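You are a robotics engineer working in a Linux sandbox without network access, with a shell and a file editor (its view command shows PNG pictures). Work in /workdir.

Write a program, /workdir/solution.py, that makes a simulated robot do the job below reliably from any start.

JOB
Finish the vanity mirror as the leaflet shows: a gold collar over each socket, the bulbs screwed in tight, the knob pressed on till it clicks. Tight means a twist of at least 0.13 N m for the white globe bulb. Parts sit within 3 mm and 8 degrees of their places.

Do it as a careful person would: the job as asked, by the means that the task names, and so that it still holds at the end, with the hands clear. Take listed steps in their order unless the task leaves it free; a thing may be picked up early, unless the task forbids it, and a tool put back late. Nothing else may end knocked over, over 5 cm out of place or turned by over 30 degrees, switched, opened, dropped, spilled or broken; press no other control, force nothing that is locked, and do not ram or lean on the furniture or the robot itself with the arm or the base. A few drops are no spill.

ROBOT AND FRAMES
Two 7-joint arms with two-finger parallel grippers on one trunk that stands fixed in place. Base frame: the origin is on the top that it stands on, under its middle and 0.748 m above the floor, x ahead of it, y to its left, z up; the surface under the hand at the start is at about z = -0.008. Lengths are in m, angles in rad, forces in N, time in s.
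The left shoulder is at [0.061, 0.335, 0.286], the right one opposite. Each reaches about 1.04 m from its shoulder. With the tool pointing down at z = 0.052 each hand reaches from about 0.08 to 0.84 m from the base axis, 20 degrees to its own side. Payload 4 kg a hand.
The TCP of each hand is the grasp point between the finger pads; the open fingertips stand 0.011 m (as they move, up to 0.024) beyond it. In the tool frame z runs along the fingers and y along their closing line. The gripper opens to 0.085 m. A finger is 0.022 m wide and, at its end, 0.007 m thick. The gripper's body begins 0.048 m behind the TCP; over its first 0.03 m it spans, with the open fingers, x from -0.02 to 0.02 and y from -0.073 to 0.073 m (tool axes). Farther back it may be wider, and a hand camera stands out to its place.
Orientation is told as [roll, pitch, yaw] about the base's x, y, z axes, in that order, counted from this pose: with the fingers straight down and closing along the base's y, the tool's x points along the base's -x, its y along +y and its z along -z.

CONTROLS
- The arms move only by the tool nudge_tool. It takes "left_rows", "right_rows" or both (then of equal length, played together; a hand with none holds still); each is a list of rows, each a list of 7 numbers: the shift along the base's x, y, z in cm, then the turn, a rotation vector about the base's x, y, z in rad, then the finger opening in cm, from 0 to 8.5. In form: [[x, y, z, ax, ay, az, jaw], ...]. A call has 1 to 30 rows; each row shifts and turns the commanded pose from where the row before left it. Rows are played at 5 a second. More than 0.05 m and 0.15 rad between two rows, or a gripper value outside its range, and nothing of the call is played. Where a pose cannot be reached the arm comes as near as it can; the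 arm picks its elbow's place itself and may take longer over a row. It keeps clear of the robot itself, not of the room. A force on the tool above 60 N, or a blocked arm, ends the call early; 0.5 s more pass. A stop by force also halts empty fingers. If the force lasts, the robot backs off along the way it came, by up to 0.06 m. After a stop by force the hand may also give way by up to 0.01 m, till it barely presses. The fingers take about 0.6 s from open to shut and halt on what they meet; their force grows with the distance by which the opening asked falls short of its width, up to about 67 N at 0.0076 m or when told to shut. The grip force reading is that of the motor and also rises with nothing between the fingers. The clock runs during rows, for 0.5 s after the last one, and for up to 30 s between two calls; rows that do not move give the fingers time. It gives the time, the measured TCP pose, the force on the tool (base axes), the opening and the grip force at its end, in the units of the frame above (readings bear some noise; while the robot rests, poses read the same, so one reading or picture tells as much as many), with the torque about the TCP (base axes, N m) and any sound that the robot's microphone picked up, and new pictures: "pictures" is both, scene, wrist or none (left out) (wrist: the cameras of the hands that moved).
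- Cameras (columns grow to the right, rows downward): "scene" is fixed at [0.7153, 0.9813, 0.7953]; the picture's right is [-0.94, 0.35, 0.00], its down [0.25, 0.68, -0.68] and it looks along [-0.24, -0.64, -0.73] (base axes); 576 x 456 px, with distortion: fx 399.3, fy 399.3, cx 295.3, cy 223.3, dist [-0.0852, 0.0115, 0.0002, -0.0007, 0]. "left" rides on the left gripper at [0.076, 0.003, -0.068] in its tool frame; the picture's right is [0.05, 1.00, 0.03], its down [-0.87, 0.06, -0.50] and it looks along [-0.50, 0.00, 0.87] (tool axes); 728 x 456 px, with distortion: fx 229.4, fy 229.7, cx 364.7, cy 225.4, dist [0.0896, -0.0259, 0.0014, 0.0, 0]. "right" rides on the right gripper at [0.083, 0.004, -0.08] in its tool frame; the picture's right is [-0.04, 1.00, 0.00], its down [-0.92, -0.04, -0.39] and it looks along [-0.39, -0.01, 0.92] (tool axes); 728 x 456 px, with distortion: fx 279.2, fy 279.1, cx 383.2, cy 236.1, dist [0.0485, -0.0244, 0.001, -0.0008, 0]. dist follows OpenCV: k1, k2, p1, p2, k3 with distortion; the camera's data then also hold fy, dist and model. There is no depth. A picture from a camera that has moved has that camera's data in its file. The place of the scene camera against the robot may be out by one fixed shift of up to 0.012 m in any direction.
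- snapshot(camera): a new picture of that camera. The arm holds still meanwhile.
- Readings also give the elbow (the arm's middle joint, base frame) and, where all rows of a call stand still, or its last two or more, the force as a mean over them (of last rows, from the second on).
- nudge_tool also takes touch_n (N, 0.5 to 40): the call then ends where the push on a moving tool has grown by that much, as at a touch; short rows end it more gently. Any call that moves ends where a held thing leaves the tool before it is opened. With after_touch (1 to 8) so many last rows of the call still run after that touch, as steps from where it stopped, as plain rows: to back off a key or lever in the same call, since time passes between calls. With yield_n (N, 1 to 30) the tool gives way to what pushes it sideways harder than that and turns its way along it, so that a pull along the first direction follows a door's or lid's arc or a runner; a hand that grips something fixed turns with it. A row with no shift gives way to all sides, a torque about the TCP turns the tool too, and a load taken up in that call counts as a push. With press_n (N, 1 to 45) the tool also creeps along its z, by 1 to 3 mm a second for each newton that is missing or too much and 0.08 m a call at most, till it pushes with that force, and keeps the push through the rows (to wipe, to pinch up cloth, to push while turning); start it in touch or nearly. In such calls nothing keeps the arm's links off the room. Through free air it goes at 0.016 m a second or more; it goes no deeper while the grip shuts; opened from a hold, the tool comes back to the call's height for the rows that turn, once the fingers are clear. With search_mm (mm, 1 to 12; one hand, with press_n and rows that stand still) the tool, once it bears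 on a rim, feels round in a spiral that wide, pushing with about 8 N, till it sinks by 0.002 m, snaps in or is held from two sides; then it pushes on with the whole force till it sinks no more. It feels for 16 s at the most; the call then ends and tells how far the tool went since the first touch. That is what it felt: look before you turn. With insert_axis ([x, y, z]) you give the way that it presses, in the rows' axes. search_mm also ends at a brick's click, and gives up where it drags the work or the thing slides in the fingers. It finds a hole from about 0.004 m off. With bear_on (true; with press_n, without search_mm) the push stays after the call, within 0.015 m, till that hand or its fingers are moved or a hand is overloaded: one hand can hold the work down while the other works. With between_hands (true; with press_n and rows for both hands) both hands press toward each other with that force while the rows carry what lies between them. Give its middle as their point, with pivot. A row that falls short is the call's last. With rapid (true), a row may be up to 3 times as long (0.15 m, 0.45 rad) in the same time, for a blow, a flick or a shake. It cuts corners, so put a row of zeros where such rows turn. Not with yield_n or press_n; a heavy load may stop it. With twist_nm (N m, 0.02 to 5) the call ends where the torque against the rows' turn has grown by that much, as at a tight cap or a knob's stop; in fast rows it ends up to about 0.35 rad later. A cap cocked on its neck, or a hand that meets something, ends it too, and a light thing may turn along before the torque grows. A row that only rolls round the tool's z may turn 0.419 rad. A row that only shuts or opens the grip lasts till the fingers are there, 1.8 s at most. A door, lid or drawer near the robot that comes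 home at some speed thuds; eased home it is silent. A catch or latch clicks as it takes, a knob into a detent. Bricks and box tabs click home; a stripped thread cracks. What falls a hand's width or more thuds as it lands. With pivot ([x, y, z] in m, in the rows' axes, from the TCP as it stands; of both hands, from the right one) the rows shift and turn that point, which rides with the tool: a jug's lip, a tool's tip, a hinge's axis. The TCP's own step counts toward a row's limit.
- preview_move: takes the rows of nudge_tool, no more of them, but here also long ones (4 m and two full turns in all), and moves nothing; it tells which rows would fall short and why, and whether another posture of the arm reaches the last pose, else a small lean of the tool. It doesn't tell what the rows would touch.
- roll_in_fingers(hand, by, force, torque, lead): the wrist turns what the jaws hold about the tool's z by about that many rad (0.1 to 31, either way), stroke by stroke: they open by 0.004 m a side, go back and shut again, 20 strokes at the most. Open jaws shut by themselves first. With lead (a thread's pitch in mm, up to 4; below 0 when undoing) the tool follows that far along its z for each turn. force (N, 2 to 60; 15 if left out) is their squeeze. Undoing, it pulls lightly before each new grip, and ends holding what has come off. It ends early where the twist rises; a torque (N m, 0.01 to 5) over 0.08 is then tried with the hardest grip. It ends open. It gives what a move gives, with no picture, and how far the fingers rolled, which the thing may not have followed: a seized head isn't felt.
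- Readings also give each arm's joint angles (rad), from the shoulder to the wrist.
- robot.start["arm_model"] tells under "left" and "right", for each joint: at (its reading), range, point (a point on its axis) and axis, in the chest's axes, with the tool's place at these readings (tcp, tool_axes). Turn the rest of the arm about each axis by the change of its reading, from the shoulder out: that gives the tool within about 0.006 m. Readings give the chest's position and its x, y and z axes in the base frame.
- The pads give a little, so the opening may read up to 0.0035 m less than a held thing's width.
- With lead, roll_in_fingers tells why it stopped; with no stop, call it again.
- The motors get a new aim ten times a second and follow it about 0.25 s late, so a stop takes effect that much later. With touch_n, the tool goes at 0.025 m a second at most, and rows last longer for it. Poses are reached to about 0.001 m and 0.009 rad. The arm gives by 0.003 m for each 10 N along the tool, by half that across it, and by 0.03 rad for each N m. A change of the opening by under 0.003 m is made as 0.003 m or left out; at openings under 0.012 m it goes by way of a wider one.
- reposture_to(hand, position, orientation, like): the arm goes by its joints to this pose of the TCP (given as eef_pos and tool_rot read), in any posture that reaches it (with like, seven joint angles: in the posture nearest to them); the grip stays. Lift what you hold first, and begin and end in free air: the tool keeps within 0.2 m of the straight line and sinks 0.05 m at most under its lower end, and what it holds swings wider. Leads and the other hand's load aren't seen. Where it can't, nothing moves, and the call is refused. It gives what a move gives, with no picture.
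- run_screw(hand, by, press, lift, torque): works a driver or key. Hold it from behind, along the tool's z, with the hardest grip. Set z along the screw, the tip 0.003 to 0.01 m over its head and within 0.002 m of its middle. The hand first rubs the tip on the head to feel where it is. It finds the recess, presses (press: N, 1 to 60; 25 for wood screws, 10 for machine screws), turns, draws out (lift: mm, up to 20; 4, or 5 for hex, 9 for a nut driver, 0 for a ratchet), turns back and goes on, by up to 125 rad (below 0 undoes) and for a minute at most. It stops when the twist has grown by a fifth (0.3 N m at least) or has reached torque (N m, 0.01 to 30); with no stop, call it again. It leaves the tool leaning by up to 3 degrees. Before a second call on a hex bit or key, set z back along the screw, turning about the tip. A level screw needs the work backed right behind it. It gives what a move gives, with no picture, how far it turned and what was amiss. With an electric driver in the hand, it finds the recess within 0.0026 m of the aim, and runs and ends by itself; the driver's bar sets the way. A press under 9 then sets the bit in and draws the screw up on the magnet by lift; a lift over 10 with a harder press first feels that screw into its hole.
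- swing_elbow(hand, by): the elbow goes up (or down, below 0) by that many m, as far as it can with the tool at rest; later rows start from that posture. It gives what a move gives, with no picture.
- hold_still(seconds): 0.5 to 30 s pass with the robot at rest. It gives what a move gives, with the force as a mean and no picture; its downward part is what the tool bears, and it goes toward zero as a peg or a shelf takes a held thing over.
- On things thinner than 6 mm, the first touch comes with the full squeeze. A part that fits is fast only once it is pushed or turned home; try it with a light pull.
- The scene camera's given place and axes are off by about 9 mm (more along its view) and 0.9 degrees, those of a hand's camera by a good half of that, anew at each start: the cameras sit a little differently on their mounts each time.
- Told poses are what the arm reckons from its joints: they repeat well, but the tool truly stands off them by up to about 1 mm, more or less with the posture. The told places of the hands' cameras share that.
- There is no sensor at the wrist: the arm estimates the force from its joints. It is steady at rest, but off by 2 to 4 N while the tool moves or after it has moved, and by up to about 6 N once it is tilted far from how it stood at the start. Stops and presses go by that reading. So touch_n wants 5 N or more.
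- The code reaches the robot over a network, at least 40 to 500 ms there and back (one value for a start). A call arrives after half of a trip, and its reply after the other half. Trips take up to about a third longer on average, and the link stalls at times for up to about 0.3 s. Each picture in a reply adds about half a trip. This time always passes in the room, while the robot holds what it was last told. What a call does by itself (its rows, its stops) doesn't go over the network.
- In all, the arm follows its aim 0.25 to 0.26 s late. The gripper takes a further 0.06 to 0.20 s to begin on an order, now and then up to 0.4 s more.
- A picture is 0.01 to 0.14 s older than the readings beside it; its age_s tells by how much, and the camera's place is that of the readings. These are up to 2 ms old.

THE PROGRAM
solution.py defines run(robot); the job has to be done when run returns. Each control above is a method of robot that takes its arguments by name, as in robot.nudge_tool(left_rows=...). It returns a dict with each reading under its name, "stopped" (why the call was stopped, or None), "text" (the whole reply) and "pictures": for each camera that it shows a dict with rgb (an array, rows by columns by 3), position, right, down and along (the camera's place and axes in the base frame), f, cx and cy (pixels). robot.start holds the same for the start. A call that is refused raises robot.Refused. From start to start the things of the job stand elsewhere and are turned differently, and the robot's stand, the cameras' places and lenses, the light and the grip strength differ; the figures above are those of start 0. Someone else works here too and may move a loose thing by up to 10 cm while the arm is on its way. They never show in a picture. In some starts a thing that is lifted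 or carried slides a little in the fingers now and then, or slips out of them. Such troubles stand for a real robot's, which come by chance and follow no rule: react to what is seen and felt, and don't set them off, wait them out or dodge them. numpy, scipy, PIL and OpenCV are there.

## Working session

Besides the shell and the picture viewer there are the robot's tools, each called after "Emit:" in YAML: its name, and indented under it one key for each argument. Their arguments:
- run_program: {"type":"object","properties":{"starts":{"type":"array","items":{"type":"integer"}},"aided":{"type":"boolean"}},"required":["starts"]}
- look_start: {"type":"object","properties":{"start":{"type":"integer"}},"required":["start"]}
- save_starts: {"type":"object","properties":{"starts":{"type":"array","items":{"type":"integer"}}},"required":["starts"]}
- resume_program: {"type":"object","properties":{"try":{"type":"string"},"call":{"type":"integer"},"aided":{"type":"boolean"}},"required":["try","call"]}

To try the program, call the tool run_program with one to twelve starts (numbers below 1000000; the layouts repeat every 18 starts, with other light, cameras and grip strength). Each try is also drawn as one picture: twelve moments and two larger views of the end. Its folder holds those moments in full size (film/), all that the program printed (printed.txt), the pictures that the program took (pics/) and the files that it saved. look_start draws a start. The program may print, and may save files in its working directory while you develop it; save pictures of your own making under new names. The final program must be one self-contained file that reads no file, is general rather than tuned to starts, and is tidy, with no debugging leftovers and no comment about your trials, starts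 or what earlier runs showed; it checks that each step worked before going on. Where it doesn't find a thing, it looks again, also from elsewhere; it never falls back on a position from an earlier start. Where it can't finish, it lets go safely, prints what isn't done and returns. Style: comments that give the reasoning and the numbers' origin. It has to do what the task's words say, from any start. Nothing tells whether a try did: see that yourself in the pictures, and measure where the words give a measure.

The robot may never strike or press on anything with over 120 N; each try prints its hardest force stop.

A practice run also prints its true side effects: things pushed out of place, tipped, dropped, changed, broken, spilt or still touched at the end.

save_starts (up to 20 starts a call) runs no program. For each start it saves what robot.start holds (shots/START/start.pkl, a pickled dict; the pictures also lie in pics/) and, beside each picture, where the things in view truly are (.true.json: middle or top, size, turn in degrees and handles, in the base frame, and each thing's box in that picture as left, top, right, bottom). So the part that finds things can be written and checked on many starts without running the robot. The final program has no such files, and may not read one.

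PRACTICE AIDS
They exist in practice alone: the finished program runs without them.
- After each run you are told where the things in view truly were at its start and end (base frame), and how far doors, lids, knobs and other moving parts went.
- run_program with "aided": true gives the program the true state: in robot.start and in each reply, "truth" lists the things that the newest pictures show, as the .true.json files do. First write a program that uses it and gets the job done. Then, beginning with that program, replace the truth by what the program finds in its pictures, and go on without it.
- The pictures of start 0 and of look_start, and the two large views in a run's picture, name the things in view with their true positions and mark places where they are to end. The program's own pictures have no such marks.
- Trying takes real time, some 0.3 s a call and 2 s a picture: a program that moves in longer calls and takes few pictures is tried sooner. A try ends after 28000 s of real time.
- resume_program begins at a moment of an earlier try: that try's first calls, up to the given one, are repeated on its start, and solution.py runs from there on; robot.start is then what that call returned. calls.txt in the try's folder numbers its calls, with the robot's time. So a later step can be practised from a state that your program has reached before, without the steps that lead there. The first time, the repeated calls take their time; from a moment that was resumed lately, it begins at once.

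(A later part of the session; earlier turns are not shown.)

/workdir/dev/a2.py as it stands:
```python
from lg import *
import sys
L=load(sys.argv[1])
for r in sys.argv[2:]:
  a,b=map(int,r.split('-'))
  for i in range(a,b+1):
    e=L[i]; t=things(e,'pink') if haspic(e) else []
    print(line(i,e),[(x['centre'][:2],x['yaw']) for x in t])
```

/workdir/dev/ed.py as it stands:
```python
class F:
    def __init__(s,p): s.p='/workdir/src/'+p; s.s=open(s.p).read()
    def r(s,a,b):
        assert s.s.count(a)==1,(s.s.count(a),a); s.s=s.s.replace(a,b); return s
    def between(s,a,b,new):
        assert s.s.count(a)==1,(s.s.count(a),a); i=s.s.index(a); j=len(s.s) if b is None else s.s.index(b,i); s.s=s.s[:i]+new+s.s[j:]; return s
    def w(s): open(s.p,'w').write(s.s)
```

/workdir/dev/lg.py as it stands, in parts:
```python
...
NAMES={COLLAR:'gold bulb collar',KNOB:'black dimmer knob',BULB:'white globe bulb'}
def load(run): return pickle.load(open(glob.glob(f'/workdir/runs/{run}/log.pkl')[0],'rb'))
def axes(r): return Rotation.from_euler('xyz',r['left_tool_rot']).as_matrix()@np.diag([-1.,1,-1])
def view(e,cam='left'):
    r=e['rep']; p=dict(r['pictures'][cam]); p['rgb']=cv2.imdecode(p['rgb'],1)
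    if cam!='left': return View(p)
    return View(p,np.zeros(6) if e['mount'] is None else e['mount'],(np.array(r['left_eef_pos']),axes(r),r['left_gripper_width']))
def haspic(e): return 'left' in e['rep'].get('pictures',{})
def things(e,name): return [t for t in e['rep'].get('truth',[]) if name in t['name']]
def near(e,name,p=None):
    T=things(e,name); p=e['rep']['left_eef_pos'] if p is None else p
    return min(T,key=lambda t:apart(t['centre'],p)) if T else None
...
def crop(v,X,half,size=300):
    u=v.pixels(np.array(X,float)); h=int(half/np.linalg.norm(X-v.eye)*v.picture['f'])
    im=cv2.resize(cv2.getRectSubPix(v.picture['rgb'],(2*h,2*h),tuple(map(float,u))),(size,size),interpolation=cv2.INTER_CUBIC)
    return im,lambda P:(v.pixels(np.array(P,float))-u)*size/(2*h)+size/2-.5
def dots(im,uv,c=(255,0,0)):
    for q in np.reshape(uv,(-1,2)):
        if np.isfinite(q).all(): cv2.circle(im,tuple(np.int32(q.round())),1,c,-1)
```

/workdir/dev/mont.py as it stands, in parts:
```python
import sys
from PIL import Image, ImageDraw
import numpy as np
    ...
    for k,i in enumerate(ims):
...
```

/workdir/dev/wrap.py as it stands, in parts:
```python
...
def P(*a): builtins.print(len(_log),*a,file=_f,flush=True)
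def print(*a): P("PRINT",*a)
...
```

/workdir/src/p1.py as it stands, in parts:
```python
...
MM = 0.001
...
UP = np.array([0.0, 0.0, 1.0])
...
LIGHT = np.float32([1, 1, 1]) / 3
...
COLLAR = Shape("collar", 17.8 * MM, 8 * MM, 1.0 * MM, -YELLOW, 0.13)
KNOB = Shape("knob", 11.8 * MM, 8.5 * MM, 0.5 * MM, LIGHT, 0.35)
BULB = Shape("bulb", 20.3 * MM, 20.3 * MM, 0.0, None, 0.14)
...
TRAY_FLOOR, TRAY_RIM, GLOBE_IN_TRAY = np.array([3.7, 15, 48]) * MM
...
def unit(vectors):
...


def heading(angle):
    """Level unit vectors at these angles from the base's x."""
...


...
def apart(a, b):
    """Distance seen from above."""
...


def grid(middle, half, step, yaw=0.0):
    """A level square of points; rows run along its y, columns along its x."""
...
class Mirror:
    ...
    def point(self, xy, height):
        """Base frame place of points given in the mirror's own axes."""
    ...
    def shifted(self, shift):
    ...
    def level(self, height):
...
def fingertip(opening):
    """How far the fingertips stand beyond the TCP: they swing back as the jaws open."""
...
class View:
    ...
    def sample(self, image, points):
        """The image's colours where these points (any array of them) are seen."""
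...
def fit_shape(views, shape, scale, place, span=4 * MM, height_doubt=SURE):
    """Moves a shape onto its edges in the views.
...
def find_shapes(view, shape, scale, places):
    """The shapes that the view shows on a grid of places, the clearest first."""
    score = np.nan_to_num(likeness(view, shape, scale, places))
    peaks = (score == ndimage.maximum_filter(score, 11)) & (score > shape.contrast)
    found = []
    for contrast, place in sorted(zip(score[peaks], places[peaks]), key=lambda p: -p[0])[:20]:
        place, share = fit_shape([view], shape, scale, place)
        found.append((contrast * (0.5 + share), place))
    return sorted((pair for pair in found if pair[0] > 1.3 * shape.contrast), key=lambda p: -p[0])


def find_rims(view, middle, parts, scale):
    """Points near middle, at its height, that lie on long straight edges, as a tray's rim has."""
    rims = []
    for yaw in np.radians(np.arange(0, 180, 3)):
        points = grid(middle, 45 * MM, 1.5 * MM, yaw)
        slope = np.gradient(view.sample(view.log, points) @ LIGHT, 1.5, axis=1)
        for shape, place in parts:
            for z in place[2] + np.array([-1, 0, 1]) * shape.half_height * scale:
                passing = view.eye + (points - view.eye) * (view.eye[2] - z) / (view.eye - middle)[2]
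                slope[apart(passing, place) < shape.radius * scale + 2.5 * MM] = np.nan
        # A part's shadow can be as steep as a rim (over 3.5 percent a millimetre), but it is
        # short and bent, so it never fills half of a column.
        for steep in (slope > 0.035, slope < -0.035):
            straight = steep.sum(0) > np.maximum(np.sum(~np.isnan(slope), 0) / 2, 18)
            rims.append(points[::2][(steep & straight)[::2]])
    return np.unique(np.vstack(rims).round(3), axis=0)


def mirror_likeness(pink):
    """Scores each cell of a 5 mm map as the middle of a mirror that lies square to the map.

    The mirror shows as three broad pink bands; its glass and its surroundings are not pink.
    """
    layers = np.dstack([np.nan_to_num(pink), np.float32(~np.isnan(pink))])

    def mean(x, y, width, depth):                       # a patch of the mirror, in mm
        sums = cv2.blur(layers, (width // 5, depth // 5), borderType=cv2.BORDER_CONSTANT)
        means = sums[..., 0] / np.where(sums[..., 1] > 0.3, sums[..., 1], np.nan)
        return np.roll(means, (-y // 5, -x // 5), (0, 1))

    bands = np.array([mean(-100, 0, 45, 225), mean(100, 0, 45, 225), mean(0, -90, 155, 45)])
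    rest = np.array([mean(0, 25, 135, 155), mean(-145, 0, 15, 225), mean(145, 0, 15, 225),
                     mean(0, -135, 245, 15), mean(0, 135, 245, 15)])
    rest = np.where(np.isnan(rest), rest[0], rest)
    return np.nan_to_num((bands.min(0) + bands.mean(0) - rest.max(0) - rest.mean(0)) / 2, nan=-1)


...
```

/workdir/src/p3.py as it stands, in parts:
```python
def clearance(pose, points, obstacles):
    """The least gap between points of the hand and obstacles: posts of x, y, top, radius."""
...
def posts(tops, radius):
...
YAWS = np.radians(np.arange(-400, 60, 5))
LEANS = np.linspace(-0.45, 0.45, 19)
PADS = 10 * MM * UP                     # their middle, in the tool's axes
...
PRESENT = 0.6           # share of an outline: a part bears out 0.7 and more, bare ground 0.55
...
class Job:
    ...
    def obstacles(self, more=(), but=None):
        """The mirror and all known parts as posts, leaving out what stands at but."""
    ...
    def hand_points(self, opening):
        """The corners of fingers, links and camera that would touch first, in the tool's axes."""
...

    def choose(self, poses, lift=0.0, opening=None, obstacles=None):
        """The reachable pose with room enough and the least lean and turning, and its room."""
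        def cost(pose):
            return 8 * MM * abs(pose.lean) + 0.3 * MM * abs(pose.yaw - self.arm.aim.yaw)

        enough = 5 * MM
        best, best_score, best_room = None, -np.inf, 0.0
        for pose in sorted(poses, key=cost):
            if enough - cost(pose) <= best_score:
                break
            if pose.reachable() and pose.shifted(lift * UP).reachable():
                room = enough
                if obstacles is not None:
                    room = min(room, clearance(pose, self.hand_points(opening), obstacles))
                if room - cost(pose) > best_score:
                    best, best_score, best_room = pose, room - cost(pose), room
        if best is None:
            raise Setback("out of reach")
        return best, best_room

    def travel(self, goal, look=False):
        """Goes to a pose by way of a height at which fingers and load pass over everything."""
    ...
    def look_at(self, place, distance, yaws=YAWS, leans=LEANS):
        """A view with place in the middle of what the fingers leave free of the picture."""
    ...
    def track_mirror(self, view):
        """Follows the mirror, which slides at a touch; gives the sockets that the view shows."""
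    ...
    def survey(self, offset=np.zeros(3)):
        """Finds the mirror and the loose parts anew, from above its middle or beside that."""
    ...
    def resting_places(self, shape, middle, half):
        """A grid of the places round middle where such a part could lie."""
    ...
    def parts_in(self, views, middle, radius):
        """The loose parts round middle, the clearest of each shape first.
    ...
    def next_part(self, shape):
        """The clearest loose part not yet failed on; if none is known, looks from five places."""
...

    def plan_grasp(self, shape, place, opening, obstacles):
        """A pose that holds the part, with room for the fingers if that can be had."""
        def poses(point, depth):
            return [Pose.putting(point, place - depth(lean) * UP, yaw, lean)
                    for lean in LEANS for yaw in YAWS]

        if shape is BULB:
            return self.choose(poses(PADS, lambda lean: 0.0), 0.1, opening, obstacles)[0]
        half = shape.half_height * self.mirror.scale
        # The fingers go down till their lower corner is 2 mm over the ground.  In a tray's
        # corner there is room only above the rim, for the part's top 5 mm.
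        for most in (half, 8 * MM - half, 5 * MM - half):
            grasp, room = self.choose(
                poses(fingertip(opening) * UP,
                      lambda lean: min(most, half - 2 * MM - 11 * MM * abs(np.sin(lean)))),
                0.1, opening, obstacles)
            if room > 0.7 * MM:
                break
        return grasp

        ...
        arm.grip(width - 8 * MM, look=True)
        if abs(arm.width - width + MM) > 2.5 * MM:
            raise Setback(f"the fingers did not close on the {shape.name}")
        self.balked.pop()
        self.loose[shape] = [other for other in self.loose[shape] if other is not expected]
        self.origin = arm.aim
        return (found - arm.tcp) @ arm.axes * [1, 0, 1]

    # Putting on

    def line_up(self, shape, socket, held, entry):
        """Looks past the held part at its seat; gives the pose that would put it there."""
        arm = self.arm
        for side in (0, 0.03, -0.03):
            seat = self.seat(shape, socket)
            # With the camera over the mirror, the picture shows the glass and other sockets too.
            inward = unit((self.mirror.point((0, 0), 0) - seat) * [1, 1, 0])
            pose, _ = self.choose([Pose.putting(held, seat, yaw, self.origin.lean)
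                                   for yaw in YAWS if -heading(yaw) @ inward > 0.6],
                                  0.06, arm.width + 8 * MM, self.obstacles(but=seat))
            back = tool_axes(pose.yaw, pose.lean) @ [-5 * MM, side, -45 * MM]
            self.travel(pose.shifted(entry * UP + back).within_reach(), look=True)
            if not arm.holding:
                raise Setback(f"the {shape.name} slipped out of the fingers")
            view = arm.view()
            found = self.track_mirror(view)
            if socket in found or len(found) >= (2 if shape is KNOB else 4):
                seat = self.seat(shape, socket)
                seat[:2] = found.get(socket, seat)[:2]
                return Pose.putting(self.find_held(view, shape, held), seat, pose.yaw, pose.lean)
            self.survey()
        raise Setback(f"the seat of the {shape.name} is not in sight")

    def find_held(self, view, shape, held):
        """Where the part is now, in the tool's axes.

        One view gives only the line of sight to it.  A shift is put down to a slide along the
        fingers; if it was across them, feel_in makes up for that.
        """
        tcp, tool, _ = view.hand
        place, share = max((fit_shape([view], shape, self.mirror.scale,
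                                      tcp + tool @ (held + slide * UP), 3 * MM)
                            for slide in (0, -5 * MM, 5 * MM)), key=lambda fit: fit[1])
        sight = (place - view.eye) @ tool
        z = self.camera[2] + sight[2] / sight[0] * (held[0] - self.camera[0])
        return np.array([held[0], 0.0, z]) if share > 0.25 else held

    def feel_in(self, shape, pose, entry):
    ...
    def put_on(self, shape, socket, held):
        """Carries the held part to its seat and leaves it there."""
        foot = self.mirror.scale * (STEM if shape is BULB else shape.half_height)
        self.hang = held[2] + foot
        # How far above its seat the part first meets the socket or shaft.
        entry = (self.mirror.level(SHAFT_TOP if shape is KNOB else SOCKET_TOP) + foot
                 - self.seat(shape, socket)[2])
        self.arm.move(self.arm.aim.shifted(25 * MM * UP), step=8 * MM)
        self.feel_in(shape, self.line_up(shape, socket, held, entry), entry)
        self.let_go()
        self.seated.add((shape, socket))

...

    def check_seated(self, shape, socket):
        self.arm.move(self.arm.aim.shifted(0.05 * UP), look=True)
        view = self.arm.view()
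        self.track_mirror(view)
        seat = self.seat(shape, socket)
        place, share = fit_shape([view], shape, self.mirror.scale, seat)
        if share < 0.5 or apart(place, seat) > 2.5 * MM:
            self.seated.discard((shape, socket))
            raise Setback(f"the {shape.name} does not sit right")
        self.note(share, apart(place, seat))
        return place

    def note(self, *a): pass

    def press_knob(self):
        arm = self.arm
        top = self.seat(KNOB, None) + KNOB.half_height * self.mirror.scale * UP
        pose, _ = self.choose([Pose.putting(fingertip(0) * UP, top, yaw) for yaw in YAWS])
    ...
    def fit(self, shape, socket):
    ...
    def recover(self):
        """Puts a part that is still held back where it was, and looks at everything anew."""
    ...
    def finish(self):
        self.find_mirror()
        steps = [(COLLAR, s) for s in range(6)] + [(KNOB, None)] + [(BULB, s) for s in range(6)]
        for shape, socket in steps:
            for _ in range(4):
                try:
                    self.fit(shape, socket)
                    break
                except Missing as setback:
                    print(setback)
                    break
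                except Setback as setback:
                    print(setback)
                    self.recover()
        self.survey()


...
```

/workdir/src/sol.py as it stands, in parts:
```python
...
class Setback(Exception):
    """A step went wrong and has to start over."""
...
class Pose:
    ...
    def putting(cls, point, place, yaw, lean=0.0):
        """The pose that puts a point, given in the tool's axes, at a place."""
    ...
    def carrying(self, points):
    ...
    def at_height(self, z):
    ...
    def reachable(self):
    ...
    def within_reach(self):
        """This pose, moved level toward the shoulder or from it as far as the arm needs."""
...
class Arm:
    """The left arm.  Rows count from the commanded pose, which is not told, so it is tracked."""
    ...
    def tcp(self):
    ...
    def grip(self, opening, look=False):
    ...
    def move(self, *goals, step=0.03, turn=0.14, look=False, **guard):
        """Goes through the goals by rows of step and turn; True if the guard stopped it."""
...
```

```bash
cd /workdir/dev && python3 a2.py 016_start106 29-33; python3 a2.py 016_start110 49-53; grep -h "plan_grasp collar\|choose .. 0.1 " ../runs/016_start106/dbg.txt | tail -4 | cut -c1-150;  grep -h "plan_grasp collar\|choose .. 0.1 " ../runs/016_start110/dbg.txt | awk '$1>48 && $1<66' | cut -c1-150; cat > a9.py <<'E'
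from lg import *
ims=[]
for run,i,g in (('016_start106',29,33),('016_start110',49,53)):
    L=load(run); i=[n for n in range(g) if haspic(L[n])][-2]; e=L[i]; v=view(e); m=Mirror(*e['mirror']); p=np.array(near(L[g],'bulb collar')['centre'])
    parts=[(COLLAR,np.array(t['centre'])) for t in things(e,'bulb collar')]
    led=find_rims(v,np.r_[p[:2],m.level(TRAY_RIM)],parts,m.scale)
    im,pr=crop(v,p,.06,240); dots(im,pr(led)); ims.append(im)
    for n in (i+1,g): ims.append(crop(view(L[n]),p,.05,240)[0])
cv2.imwrite('../v/a9.png',np.hstack(ims)[...,::-1])
E
python3 a9.py
```

```text
29 check_seated [621.  507.4  93.2] y1.655 F[-1.3  0.  -2.7] T0.05 w43.2 g0   [([0.552, 0.439], -136.0)]
30 travel [630.9 752.  119.8] y2.182 F[ 0.   0.7 -0.1] T0.04 w43.2 g0   [([0.552, 0.439], -136.0)]
31 travel [656.4 702.9  55.9] y-2.273 F[ 0.9  2.9 -0.3] T0.09 w40.3 g0   [([0.552, 0.439], -136.0)]
32 pick [656.6 702.5  30.2] y-2.271 F[-0.3  2.1 -0.6] T-0.02 w40.3 g0   []
33 pick [656.6 702.4  30.1] y-2.271 F[-0.2  2.  -0.6] T-0.05 w33.7 g61   [([0.552, 0.439], -136.0)]
49 check_seated [403.4 448.3 102.4] y-2.181 F[ 1.5  0.5 -0.4] T-0.06 w45.2 g0   [([0.538, 0.468], -133.0)]
50 travel [698.5 596.3 125.7] y-2.180 F[-0.2  0.  -0.5] T-0.07 w45.2 g0   [([0.538, 0.468], -133.0)]
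51 travel [721.3 645.3  66.4] y-2.267 F[1.1 0.7 0.7] T0.00 w41.9 g0   [([0.538, 0.468], -133.0)]
52 pick [720.9 645.9  35.8] y-2.267 F[ 1.3 -0.6  0.5] T-0.19 w41.9 g0   []
53 pick [720.9 646.   36.3] y-2.267 F[ 1.5 -0.5  0.7] T-0.20 w36.4 g38   [([0.538, 0.468], -133.0)]
31      choose .. 0.1 0.04066 arr -> ['[662.3 709.6  20.4] y-4.28 l-0.05', 0.0006247] t=84
31      choose .. 0.1 0.04066 arr -> ['[661.1 711.3  25. ] y-3.93 l0.05', 0.0006129] t=84
31      choose .. 0.1 0.04066 arr -> ['[655.7 703.2  25.8] y-2.27 l0.45', 0.00471] t=84
31     plan_grasp collar [661.9 710.6   3.4] 0.04066 arr -> [655.7 703.2  25.8] y-2.27 l0.45 t=84
51      choose .. 0.1 0.043 arr -> ['[721.7 645.8  27.9] y-2.27 l0.10', 0.0003414] t=145
51      choose .. 0.1 0.043 arr -> ['[721.7 645.8  33. ] y-2.27 l0.10', 0.0003414] t=145
51      choose .. 0.1 0.043 arr -> ['[721.7 645.8  36. ] y-2.27 l0.10', 0.0003414] t=145
51     plan_grasp collar [723.1 647.5  11.2] 0.043 arr -> [721.7 645.8  36. ] y-2.27 l0.10 t=145
60      choose .. 0.1 0.043 arr -> ['[724.8 648.9  28.6] y-3.75 l0.20', 0.001323] t=177
60     plan_grasp collar [728.4 646.4  11.2] 0.043 arr -> [724.8 648.9  28.6] y-3.75 l0.20 t=177
```

View /workdir/v/a9.png

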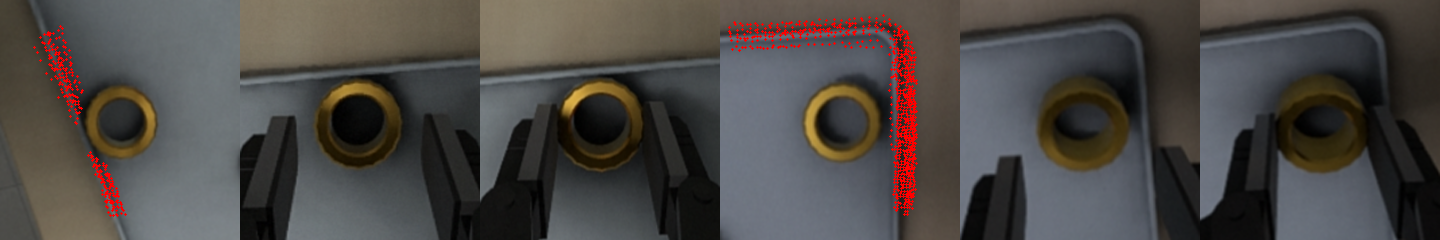

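```bash
cd /workdir/dev && cat > b1.py <<'E'
from lg import *
import collections
R=collections.defaultdict(list); ims=[]
for d in sorted(glob.glob('/workdir/runs/01[56]*')):
    run=d.split('/')[-1]; L=load(run)
    for i,e in enumerate(L):
        over=i<5 and 'measure_mirror' in e['stack'] and haspic(e)
        if haspic(e) and e['stack'][-3:]==['pick','look_at','travel'] or over:
            if over: e=dict(e,mirror=L[20]['mirror'],mount=L[20]['mount'])
            j=Job.__new__(Job); j.mirror=m=Mirror(*e['mirror']); v=view(e); d=v.hand[1]@unit(np.array([-.15,0,1])); mid=v.eye+(.4 if over else .2)*d
            for sh in (COLLAR,KNOB,BULB):
                for sc,p in find_shapes(v,sh,m.scale,j.resting_places(sh,mid,.46 if over else .13)):
                    t=near(e,NAMES[sh],p); dist=apart(t['centre'],p) if t else 9; share=fit_shape([v],sh,m.scale,p)[1]
                    R[('over' if over else 'close',sh.name,'true' if dist<.004 else 'near' if dist<.02 else 'false')].append((sc,share))
                    if dist>.02 and not over and (run[-3:] in('106','110')) and i in(30,50): print(run,i,sh.name,p*1e3,sc,share)
np.set_printoptions(precision=2)
for k in sorted(R): r=np.array(R[k]); print(k,len(r),'score',np.percentile(r[:,0],[0,5,50,95,100]),'share',np.percentile(r[:,1],[0,5,50,95,100]))
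E
python3 b1.py
```

```text
016_start110 50 bulb [647.3 536.   47.9] 0.19337964244186878 0.25
('close', 'bulb', 'false') 148 score [0.18 0.19 0.22 0.35 0.51] share [0.21 0.25 0.41 0.81 0.88]
('close', 'bulb', 'near') 1 score [0.37 0.37 0.37 0.37 0.37] share [0.81 0.81 0.81 0.81 0.81]
('close', 'bulb', 'true') 288 score [0.18 0.26 0.46 0.66 0.84] share [0.58 0.76 1.   1.   1.  ]
('close', 'collar', 'true') 364 score [0.21 0.46 0.84 1.37 1.5 ] share [0.42 0.61 0.94 1.   1.  ]
('close', 'knob', 'false') 3 score [0.49 0.5  0.54 0.57 0.57] share [0.65 0.65 0.69 0.8  0.81]
('close', 'knob', 'true') 58 score [0.53 0.55 0.88 1.34 1.42] share [0.62 0.81 0.99 1.   1.  ]
('over', 'bulb', 'false') 19 score [0.18 0.18 0.21 0.3  0.3 ] share [0.17 0.22 0.35 0.54 0.9 ]
('over', 'bulb', 'true') 244 score [0.18 0.21 0.38 0.59 0.74] share [0.48 0.56 0.77 0.98 1.  ]
('over', 'collar', 'near') 1 score [0.54 0.54 0.54 0.54 0.54] share [0.5 0.5 0.5 0.5 0.5]
('over', 'collar', 'true') 272 score [0.2  0.28 0.57 1.02 1.31] share [0.5  0.71 0.92 1.   1.  ]
('over', 'knob', 'true') 40 score [0.59 0.68 1.22 1.56 1.84] share [0.67 0.92 1.   1.   1.  ]
```

```bash
cd /workdir/dev && cat >> lg.py <<'E'
def job(L,i):
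    e=L[i]; j=Job.__new__(Job); j.mirror=Mirror(*e['mirror']); v=view(e); j.camera=(v.eye-v.hand[0])@v.hand[1]
    j.loose={COLLAR:[],KNOB:[],BULB:[]}; j.seated=set(); j.arm=Arm.__new__(Arm); j.arm.aim=Pose(v.hand[0],-2.5); return j
E
cat > b2.py <<'E'
from lg import *
for run,i,yaw in (('016_start106',30,-2.2),('016_start110',50,-3.84)):
    L=load(run); j=job(L,i); m=j.mirror; v=view(L[i]); p=np.array(near(L[i+1],'bulb collar')['centre'])
    V=[view(dict(L[n],mount=L[i]['mount'])) for n in range(1,8) if haspic(L[n])][:3]
    j.loose=j.parts_in(V,m.point((0,0),0),.46); print({s.name:len(x) for s,x in j.loose.items()})
    ar=j.parts_in([v],p,.13); parts=[(o,s) for o,ss in ar.items() for s in ss]; print([(o.name,s[:2]*1e3) for o,s in parts if apart(s,p)<.07])
    rims=find_rims(v,np.r_[p[:2],m.level(TRAY_RIM)],parts,m.scale); ob=np.vstack([j.obstacles(parts,but=p),posts(rims,0)])
    op=2*COLLAR.radius*m.scale+7*MM; H=j.hand_points(op)
    for lean in (0,.2):
        pose=Pose.putting(fingertip(op)*UP,p-4*MM*UP,yaw,lean); P=pose.carrying(H)[:,None]
        G=np.maximum(apart(P,ob)-ob[:,3],P[...,2]-ob[:,2]); a,b=np.unravel_index(G.argmin(),G.shape); print(pose.reachable(),G.min()*1e3,H[a]*1e3,ob[b]*1e3,p*1e3)
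E
python3 b2.py
```

```text
{'collar': 6, 'knob': 1, 'bulb': 6}
[('collar', array([661.9, 710.6]))]
True 1.0134022795157838 [11.  25.3 22.1] [689. 706.   6.   0.] [662. 711.   4.]
True 1.202714838312704 [11.  25.3 22.1] [689. 706.   6.   0.] [662. 711.   4.]
{'collar': 6, 'knob': 1, 'bulb': 6}
[('collar', array([723.1, 647.5]))]
False 3.7422004607608264 [-11.  -28.5  21.8] [736. 680.  15.   0.] [724. 648.  11.]
True 3.771103441267395 [-11.  -28.5  21.8] [736. 680.  15.   0.] [724. 648.  11.]
```

```bash
cd /workdir/dev && sed -i '/for lean in (0,.2)/,$d; s/; print(.*$//' b2.py && cat >> b2.py <<'E'
    out=[]
    for yaw in YAWS[::2]:
        c=[(clearance(q,H,ob)-8*MM*abs(q.lean),q.lean) for q in (Pose.putting(fingertip(op)*UP,p-(6*MM-11*MM*abs(np.sin(l)))*UP,yaw,l) for l in LEANS) if q.reachable() and q.shifted(.1*UP).reachable()]
        if c: s,l=max(c); out.append('%.1f:%.1f(%.2f)'%(yaw,s*1e3+8*abs(l),l))
    print(*out)
E
python3 b2.py
```

```text
-5.2:0.2(-0.10) -5.1:0.4(-0.05) -4.9:0.3(-0.05) -4.7:0.3(-0.05) -4.5:0.3(-0.05) -4.4:0.4(-0.05) -4.0:0.2(0.05) -3.8:0.4(0.05) -3.7:0.1(0.05) -3.5:0.1(0.05) -3.3:0.3(0.05) -3.1:0.3(0.05) -3.0:0.3(0.05) -2.8:0.1(0.05) -2.6:0.4(0.05) -2.4:0.3(0.05) -2.3:0.9(0.05) -2.1:0.2(0.05) -1.9:0.4(0.05) -1.7:0.3(0.05) -1.6:0.3(0.05) -1.4:0.3(0.05) -1.2:0.4(0.05) -0.9:0.2(-0.05) -0.7:0.4(-0.05) -0.5:0.1(-0.05) -0.3:0.1(-0.05) -0.2:0.3(-0.05) 0.0:0.3(-0.05)
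-5.4:-14.3(-0.45) -5.2:0.4(-0.10) -5.1:0.1(-0.15) -4.9:0.1(-0.15) -4.7:0.5(-0.25) -4.5:0.4(-0.40) -4.0:2.6(0.45) -3.8:3.8(0.25) -3.7:3.8(0.15) -3.5:2.8(0.15) -3.3:2.2(0.15) -3.1:0.5(0.10) -3.0:0.2(0.10) -2.8:0.5(0.10) -2.6:0.3(0.10) -2.4:0.1(0.10) -2.3:0.1(0.10) -2.1:0.4(0.10) -1.9:0.1(0.15) -1.7:0.1(0.15) -1.6:0.5(0.25) -1.4:0.4(0.40) -0.9:2.6(-0.45) -0.7:3.8(-0.25) -0.5:3.8(-0.15) -0.3:2.8(-0.15) -0.2:2.2(-0.15) 0.0:0.6(-0.25)
```

```bash
cd /workdir/dev && sed -i '/    out=\[\]/,$d' b2.py && cat >> b2.py <<'E'
    d=(rims-p)@np.c_[heading(-.63),heading(-.63+np.pi/2)]*1e3; print(len(d),np.percentile(d[:,1],[0,5,50,95,100]))
    im,pr=crop(v,p,.06,360); dots(im,pr(rims)); dots(im,pr(Pose.putting(fingertip(op)*UP,p-4*MM*UP,yaw,0).carrying(H[:56])),(0,255,0)); ims=globals().get('ims',[])+[im]
cv2.imwrite('../v/b2.png',np.hstack(ims)[...,::-1])
E
python3 b2.py
```

```text
246 [10.3 12.7 17.2 22.2 25.3]
652 [-48.8 -38.8  10.7  41.6  43.2]
```

View /workdir/v/b2.png

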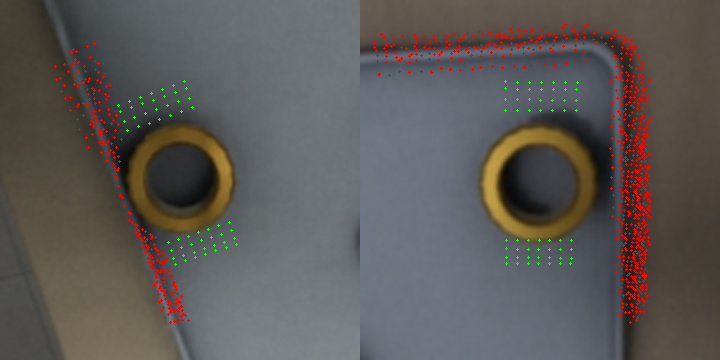

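```bash
cd /workdir/dev && python3 - <<'E'
from ed import F
F('p1.py').between('def find_rims','def mirror_likeness','''def find_rims(view, middle, radius, parts, scale):
    """Direction and distance of the tray's rims from a part of this radius; middle is rim-high.

    A rim shows as a long straight edge, where the light changes by over 3 percent a
    millimetre.  A part's shadow can be as steep, but it is too short to move a line's median.
    """
    yaws, ticks = np.radians(np.arange(0, 360, 3)), np.arange(-45, 46) * MM
    steepness = np.zeros((len(yaws), len(ticks)))
    for row, yaw in zip(steepness, yaws):
        points = grid(middle, ticks[-1], MM, yaw)[::2]
        slope = np.gradient(view.sample(view.log, points) @ LIGHT, axis=1)
        for shape, place in parts:
            for z in place[2] + np.array([-1, 0, 1]) * shape.half_height * scale:
                passing = points + (view.eye - points) * (z - middle[2]) / (view.eye - middle)[2]
                slope[apart(passing, place) < shape.radius * scale + 2.5 * MM] = np.nan
        lines = (np.isfinite(slope).mean(0) > 0.4) & (ticks > radius - 3 * MM)
        row[lines] = abs(np.nanmedian(slope[:, lines], 0))
    # The nearest edge counts, in the direction in which it is sharpest.
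    weighted = (steepness * (steepness > 0.03) / np.maximum(ticks, radius) ** 2).max(1)
    peaks = (weighted > 0) & (weighted == ndimage.maximum_filter1d(weighted, 31, mode="wrap"))
    return [(heading(yaw), max(radius, ticks[row > 0.03][0]))
            for yaw, row in zip(yaws[peaks], steepness[peaks])]


''').r('''        found.append((contrast * (0.5 + share), place))
    return sorted((pair for pair in found if pair[0] > 1.3 * shape.contrast), key=lambda p: -p[0])
''','''        clearness = contrast * (0.5 + share)
        if share > 0.5 and clearness > 1.3 * shape.contrast:
            found.append((clearness, place))
    return found
''').r('''"""The shapes that the view shows on a grid of places, the clearest first."""''','''"""Clearness and place of the shapes that the view shows on a grid of places."""''').w()

F('p3.py').between('    def choose(','        enough = 5','''    def choose(self, poses, lift=0.0, opening=None, obstacles=None, side=np.zeros(3)):
        """The best reachable pose and the room that it leaves round the hand.

        Up to 5 mm, room counts most; then little lean, the camera on the given side and a
        short turn.  The costs are in units of room.
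        """
        def cost(pose):
            return MM * (8 * abs(pose.lean) + 3 * heading(pose.yaw) @ side
                         + 0.3 * abs(pose.yaw - self.arm.aim.yaw))

''').between('    def plan_grasp(','    # Putting on','''    def plan_grasp(self, shape, place, obstacles, shallow=False):
        """A pose that holds the part, and the room that the open fingers have there."""
        opening, half = self.arm.opening, shape.half_height * self.mirror.scale
        poses = []
        for lean in LEANS:
            if shape is BULB:
                point, height = PADS, 0.0
            else:
                # The fingertips go down till their lower corner is 2 mm over the ground.
                point, height = fingertip(opening) * UP, (2 + 11 * abs(np.sin(lean))) * MM - half
            if shallow:
                height = half - 5 * MM
            poses += [Pose.putting(point, place + height * UP, yaw, lean) for yaw in YAWS]
        return self.choose(poses, 0.06, opening, obstacles)

    def inspect(self, shape, expected):
        """Looks at a part from above; gives the view, its place, its neighbours and the rims."""
        view = self.look_at(expected, 0.2)
        around = self.parts_in([view], expected, 0.13)
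        place = min(around[shape], key=lambda other: apart(other, expected), default=None)
        if place is None or apart(place, expected) > 15 * MM:
            raise Setback(f"the {shape.name} is not where it was seen")
        parts = [(other, spot) for other, spots in around.items() for spot in spots]
        obstacles = self.obstacles(parts, but=place)
        scale, middle = self.mirror.scale, np.r_[place[:2], self.mirror.level(TRAY_RIM)]
        rims = [] if shape is BULB else find_rims(view, middle, shape.radius * scale, parts, scale)
        # A post of 1 m radius is as good as a straight wall.
        walls = posts([middle + (distance + 1) * direction for direction, distance in rims], 1.0)
        return view, place, obstacles[apart(obstacles, place) < 0.15], walls

    def confirm(self, shape, place, above):
        """The part's place by a last look from just over it: it may have been moved meanwhile.

        With the view from above, that also tells if it lies higher or lower than in its tray.
        """
        near, scale = self.arm.view(), self.mirror.scale
        found, _ = fit_shape([above, near], shape, scale, place, 3 * MM, 5 * MM)
        # Two views agree to about 1 mm; the smaller their angle, the less that says of height.
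        angle = np.linalg.norm(unit(place - above.eye) - unit(place - near.eye))
        start = found if abs(found[2] - place[2]) * angle > 1.2 * MM else place
        found, share = fit_shape([near], shape, scale, start, 3 * MM)
        if share < PRESENT or apart(found, place) > 3 * MM:
            raise Setback(f"the {shape.name} is not where it was seen")
        return found

    def pick(self, shape):
        """Grips a loose part of this shape; gives its place in the tool's axes."""
        arm, width = self.arm, 2 * shape.radius * self.mirror.scale
        expected = self.next_part(shape)
        self.balked.append(expected)
        above, place, neighbours, walls = self.inspect(shape, expected)
        arm.opening = width + (10 * MM if shape is BULB else 7 * MM)
        grasp, room = self.plan_grasp(shape, place, np.vstack([neighbours, walls]))
        cornered = room < 0 and len(walls) > 0
        if cornered:
            grasp, _ = self.plan_grasp(shape, place, neighbours, shallow=True)
        self.travel(grasp.shifted((shape.half_height + 22 * MM) * UP), look=True)
        found = self.confirm(shape, place, above)
        grasp = grasp.shifted(found - place)
        if arm.move(grasp.at_height(arm.aim.tcp[2] - 5 * MM), grasp, step=3 * MM, touch_n=6):
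            if arm.tcp[2] > grasp.tcp[2] + 3 * MM:
                raise Setback(f"the fingers met something beside the {shape.name}")
            arm.move(arm.aim.shifted(MM * UP))
        arm.grip(width - 8 * MM, look=True)
        if abs(arm.width - width + MM) > 2.5 * MM:
            raise Setback(f"the fingers did not close on the {shape.name}")
        if cornered:
            # Above the rims the fingers get only the part's top, too little to carry it by.
            away = unit((place - walls[:, :3].mean(0)) * [1, 1, 0])
            arm.move(arm.aim.shifted(14 * MM * away + MM * UP).within_reach(), step=3 * MM)
            raise Setback(f"the {shape.name} had to be drawn out of a corner first")
        self.balked.pop()
        self.loose[shape] = [other for other in self.loose[shape] if other is not expected]
        self.origin = arm.aim
        return (found - arm.tcp) @ arm.axes * [1, 0, 1]

''').r('''        arm = self.arm
        for side in (0, 0.03, -0.03):''','''        arm = self.arm
        at_first = self.depth_in_fingers(arm.view(), shape, held)
        arm.move(arm.aim.shifted(25 * MM * UP), step=8 * MM)
        for side in (0, 0.03, -0.03):''').r('''                                   for yaw in YAWS if -heading(yaw) @ inward > 0.6],
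                                  0.06, arm.width + 8 * MM, self.obstacles(but=seat))
''','''                                   for yaw in YAWS],
                                  0.06, arm.width + 8 * MM, self.obstacles(but=seat), inward)
''').r('''                return Pose.putting(self.find_held(view, shape, held), seat, pose.yaw, pose.lean)
''','''                slide = self.depth_in_fingers(view, shape, held) - at_first
                return Pose.putting(held + slide * UP, seat, pose.yaw, pose.lean)
''').r('''    def find_held(self, view, shape, held):
        """Where the part is now, in the tool's axes.
''','''    def depth_in_fingers(self, view, shape, held):
        """Where the view shows the held part along the tool's z.
''').r('''        return np.array([held[0], 0.0, z]) if share > 0.25 else held
''','''        return z if share > 0.25 else held[2]
''').r('''        self.arm.move(self.arm.aim.shifted(25 * MM * UP), step=8 * MM)
        self.feel_in''','''        self.feel_in''').between('    def check_seated(','    def note(','''    def check_seated(self, shape, socket):
        """Gives the part's place; if the hand's shadow leaves doubt, looks from higher up."""
        arm = self.arm
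        for close in (True, False):
            if close:
                arm.move(arm.aim.shifted(0.05 * UP).within_reach(), look=True)
            view = arm.view() if close else self.look_at(self.seat(shape, socket), 0.2)
            self.track_mirror(view)
            seat = self.seat(shape, socket)
            place, share = fit_shape([view], shape, self.mirror.scale, seat)
            self.note(share, apart(place, seat))
            if share > PRESENT and apart(place, seat) < 2.5 * MM:
                return place
        self.seated.discard((shape, socket))
        raise Setback(f"the {shape.name} does not sit right")

''').between('''        for shape, socket in steps:''','''        self.survey()


def run''','''        upset = False
        for shape, socket in steps:
            for _ in range(5):
                try:
                    if upset:
                        self.recover()
                    upset = False
                    self.fit(shape, socket)
                    break
                except Missing as setback:
                    print(setback)
                    break
                except Setback as setback:
                    print(setback)
                    upset = True
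''').w()
E
cd .. && ./mk.sh dev && cd dev && cat > b3.py <<'E'
from lg import *
R=[];S=[]
for d in sorted(glob.glob('/workdir/runs/01[456]*')):
    run=d.split('/')[-1]; L=load(run)
    for i,e in enumerate(L):
        if e['stack'][-1:]==['pick'] and haspic(e) and e['rep']['left_gripper_force']>5:
            a,b=[n for n in range(i) if haspic(L[n])][-2:]; j=job(L,a); m=j.mirror
            w=e['rep']['left_gripper_width']/m.scale; sh=KNOB if w<.028 else COLLAR if w<.0368 else BULB
            p=np.array(near(L[b],NAMES[sh])['centre'])
            n=next((n for n in range(i+1,len(L)) if haspic(L[n])),None)
            if n and L[n]['rep']['left_gripper_force']>5:
                h=(p+(11*MM*UP if sh is BULB else 0)-e['rep']['left_eef_pos'])@axes(e['rep']); s=(j.depth_in_fingers(view(L[n]),sh,h)-j.depth_in_fingers(view(e),sh,h))*1e3
                if abs(s)>1.6: print('slide',run[-3:],i,sh.name,'%.1f'%s,end='; ')
                else: S.append((sh.name,s))
            tr=[t for f in L[a:i+3] for t in things(f,'collar tray')]
            if sh is BULB or not tr: continue
            tr=tr[0]; j.look_at=lambda *x:view(L[a]); j.arm.opening=2*sh.radius*m.scale+7*MM
            v,pl,nb,walls=j.inspect(sh,p); g,room=j.plan_grasp(sh,pl,np.vstack([nb,walls]))
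            y=np.radians(tr['yaw']); c=np.r_[tr['centre'][:2],tr['foot_top_z'][1]]
            tw=posts([c+heading(y+q*np.pi/2)*(1+tr['size'][q%2]/2-2*MM) for q in range(4)],1.)
            true=clearance(g,j.hand_points(j.arm.opening),tw); R.append((room*1e3,true*1e3,g.lean))
            if min(room,true)<1.2*MM: print('\n',run,i,'room %.1f true %.1f lean %.2f'%R[-1],len(walls))
R=np.array(R); print('\n',len(R),np.percentile(R,[0,10,50,100],axis=0))
for n in('collar','knob','bulb'): s=[x for m,x in S if m==n]; print(n,len(s),'%.2f %.2f'%(np.mean(s),np.std(s)))
E
python3 b3.py
```

```text
1121 src/sol.py
slide rt5 63 collar 5.1; slide rt5 234 bulb 1.7; slide 100 18 collar -2.4; slide 100 80 collar -3.8; 
 015_start100 119 room -3.8 true -0.8 lean 0.05 2
slide 101 33 collar 4.9; slide 101 63 collar 4.5; 
 015_start102 88 room 0.0 true 10.4 lean 0.00 1

 015_start105 23 room 0.6 true 5.1 lean 0.00 1
slide 108 184 bulb -1.7; slide 109 328 bulb 2.0; 
 016_start110 13 room -3.6 true 2.3 lean 0.00 2
slide 110 23 collar 3.8; slide 111 97 bulb -1.8; slide 112 59 collar 4.2; 
 016_start112 69 room -1.0 true 5.0 lean 0.00 2
slide 114 99 bulb -2.1; slide 114 390 bulb 4.3; slide 114 447 bulb 3.3; 
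 102 [[-3.8 -0.8  0. ]
 [ 4.4  9.   0. ]
 [ 5.  13.8  0. ]
 [ 5.  35.8  0.3]]
collar 79 -0.12 0.36
knob 14 -0.11 0.15
bulb 71 -0.14 0.54
```

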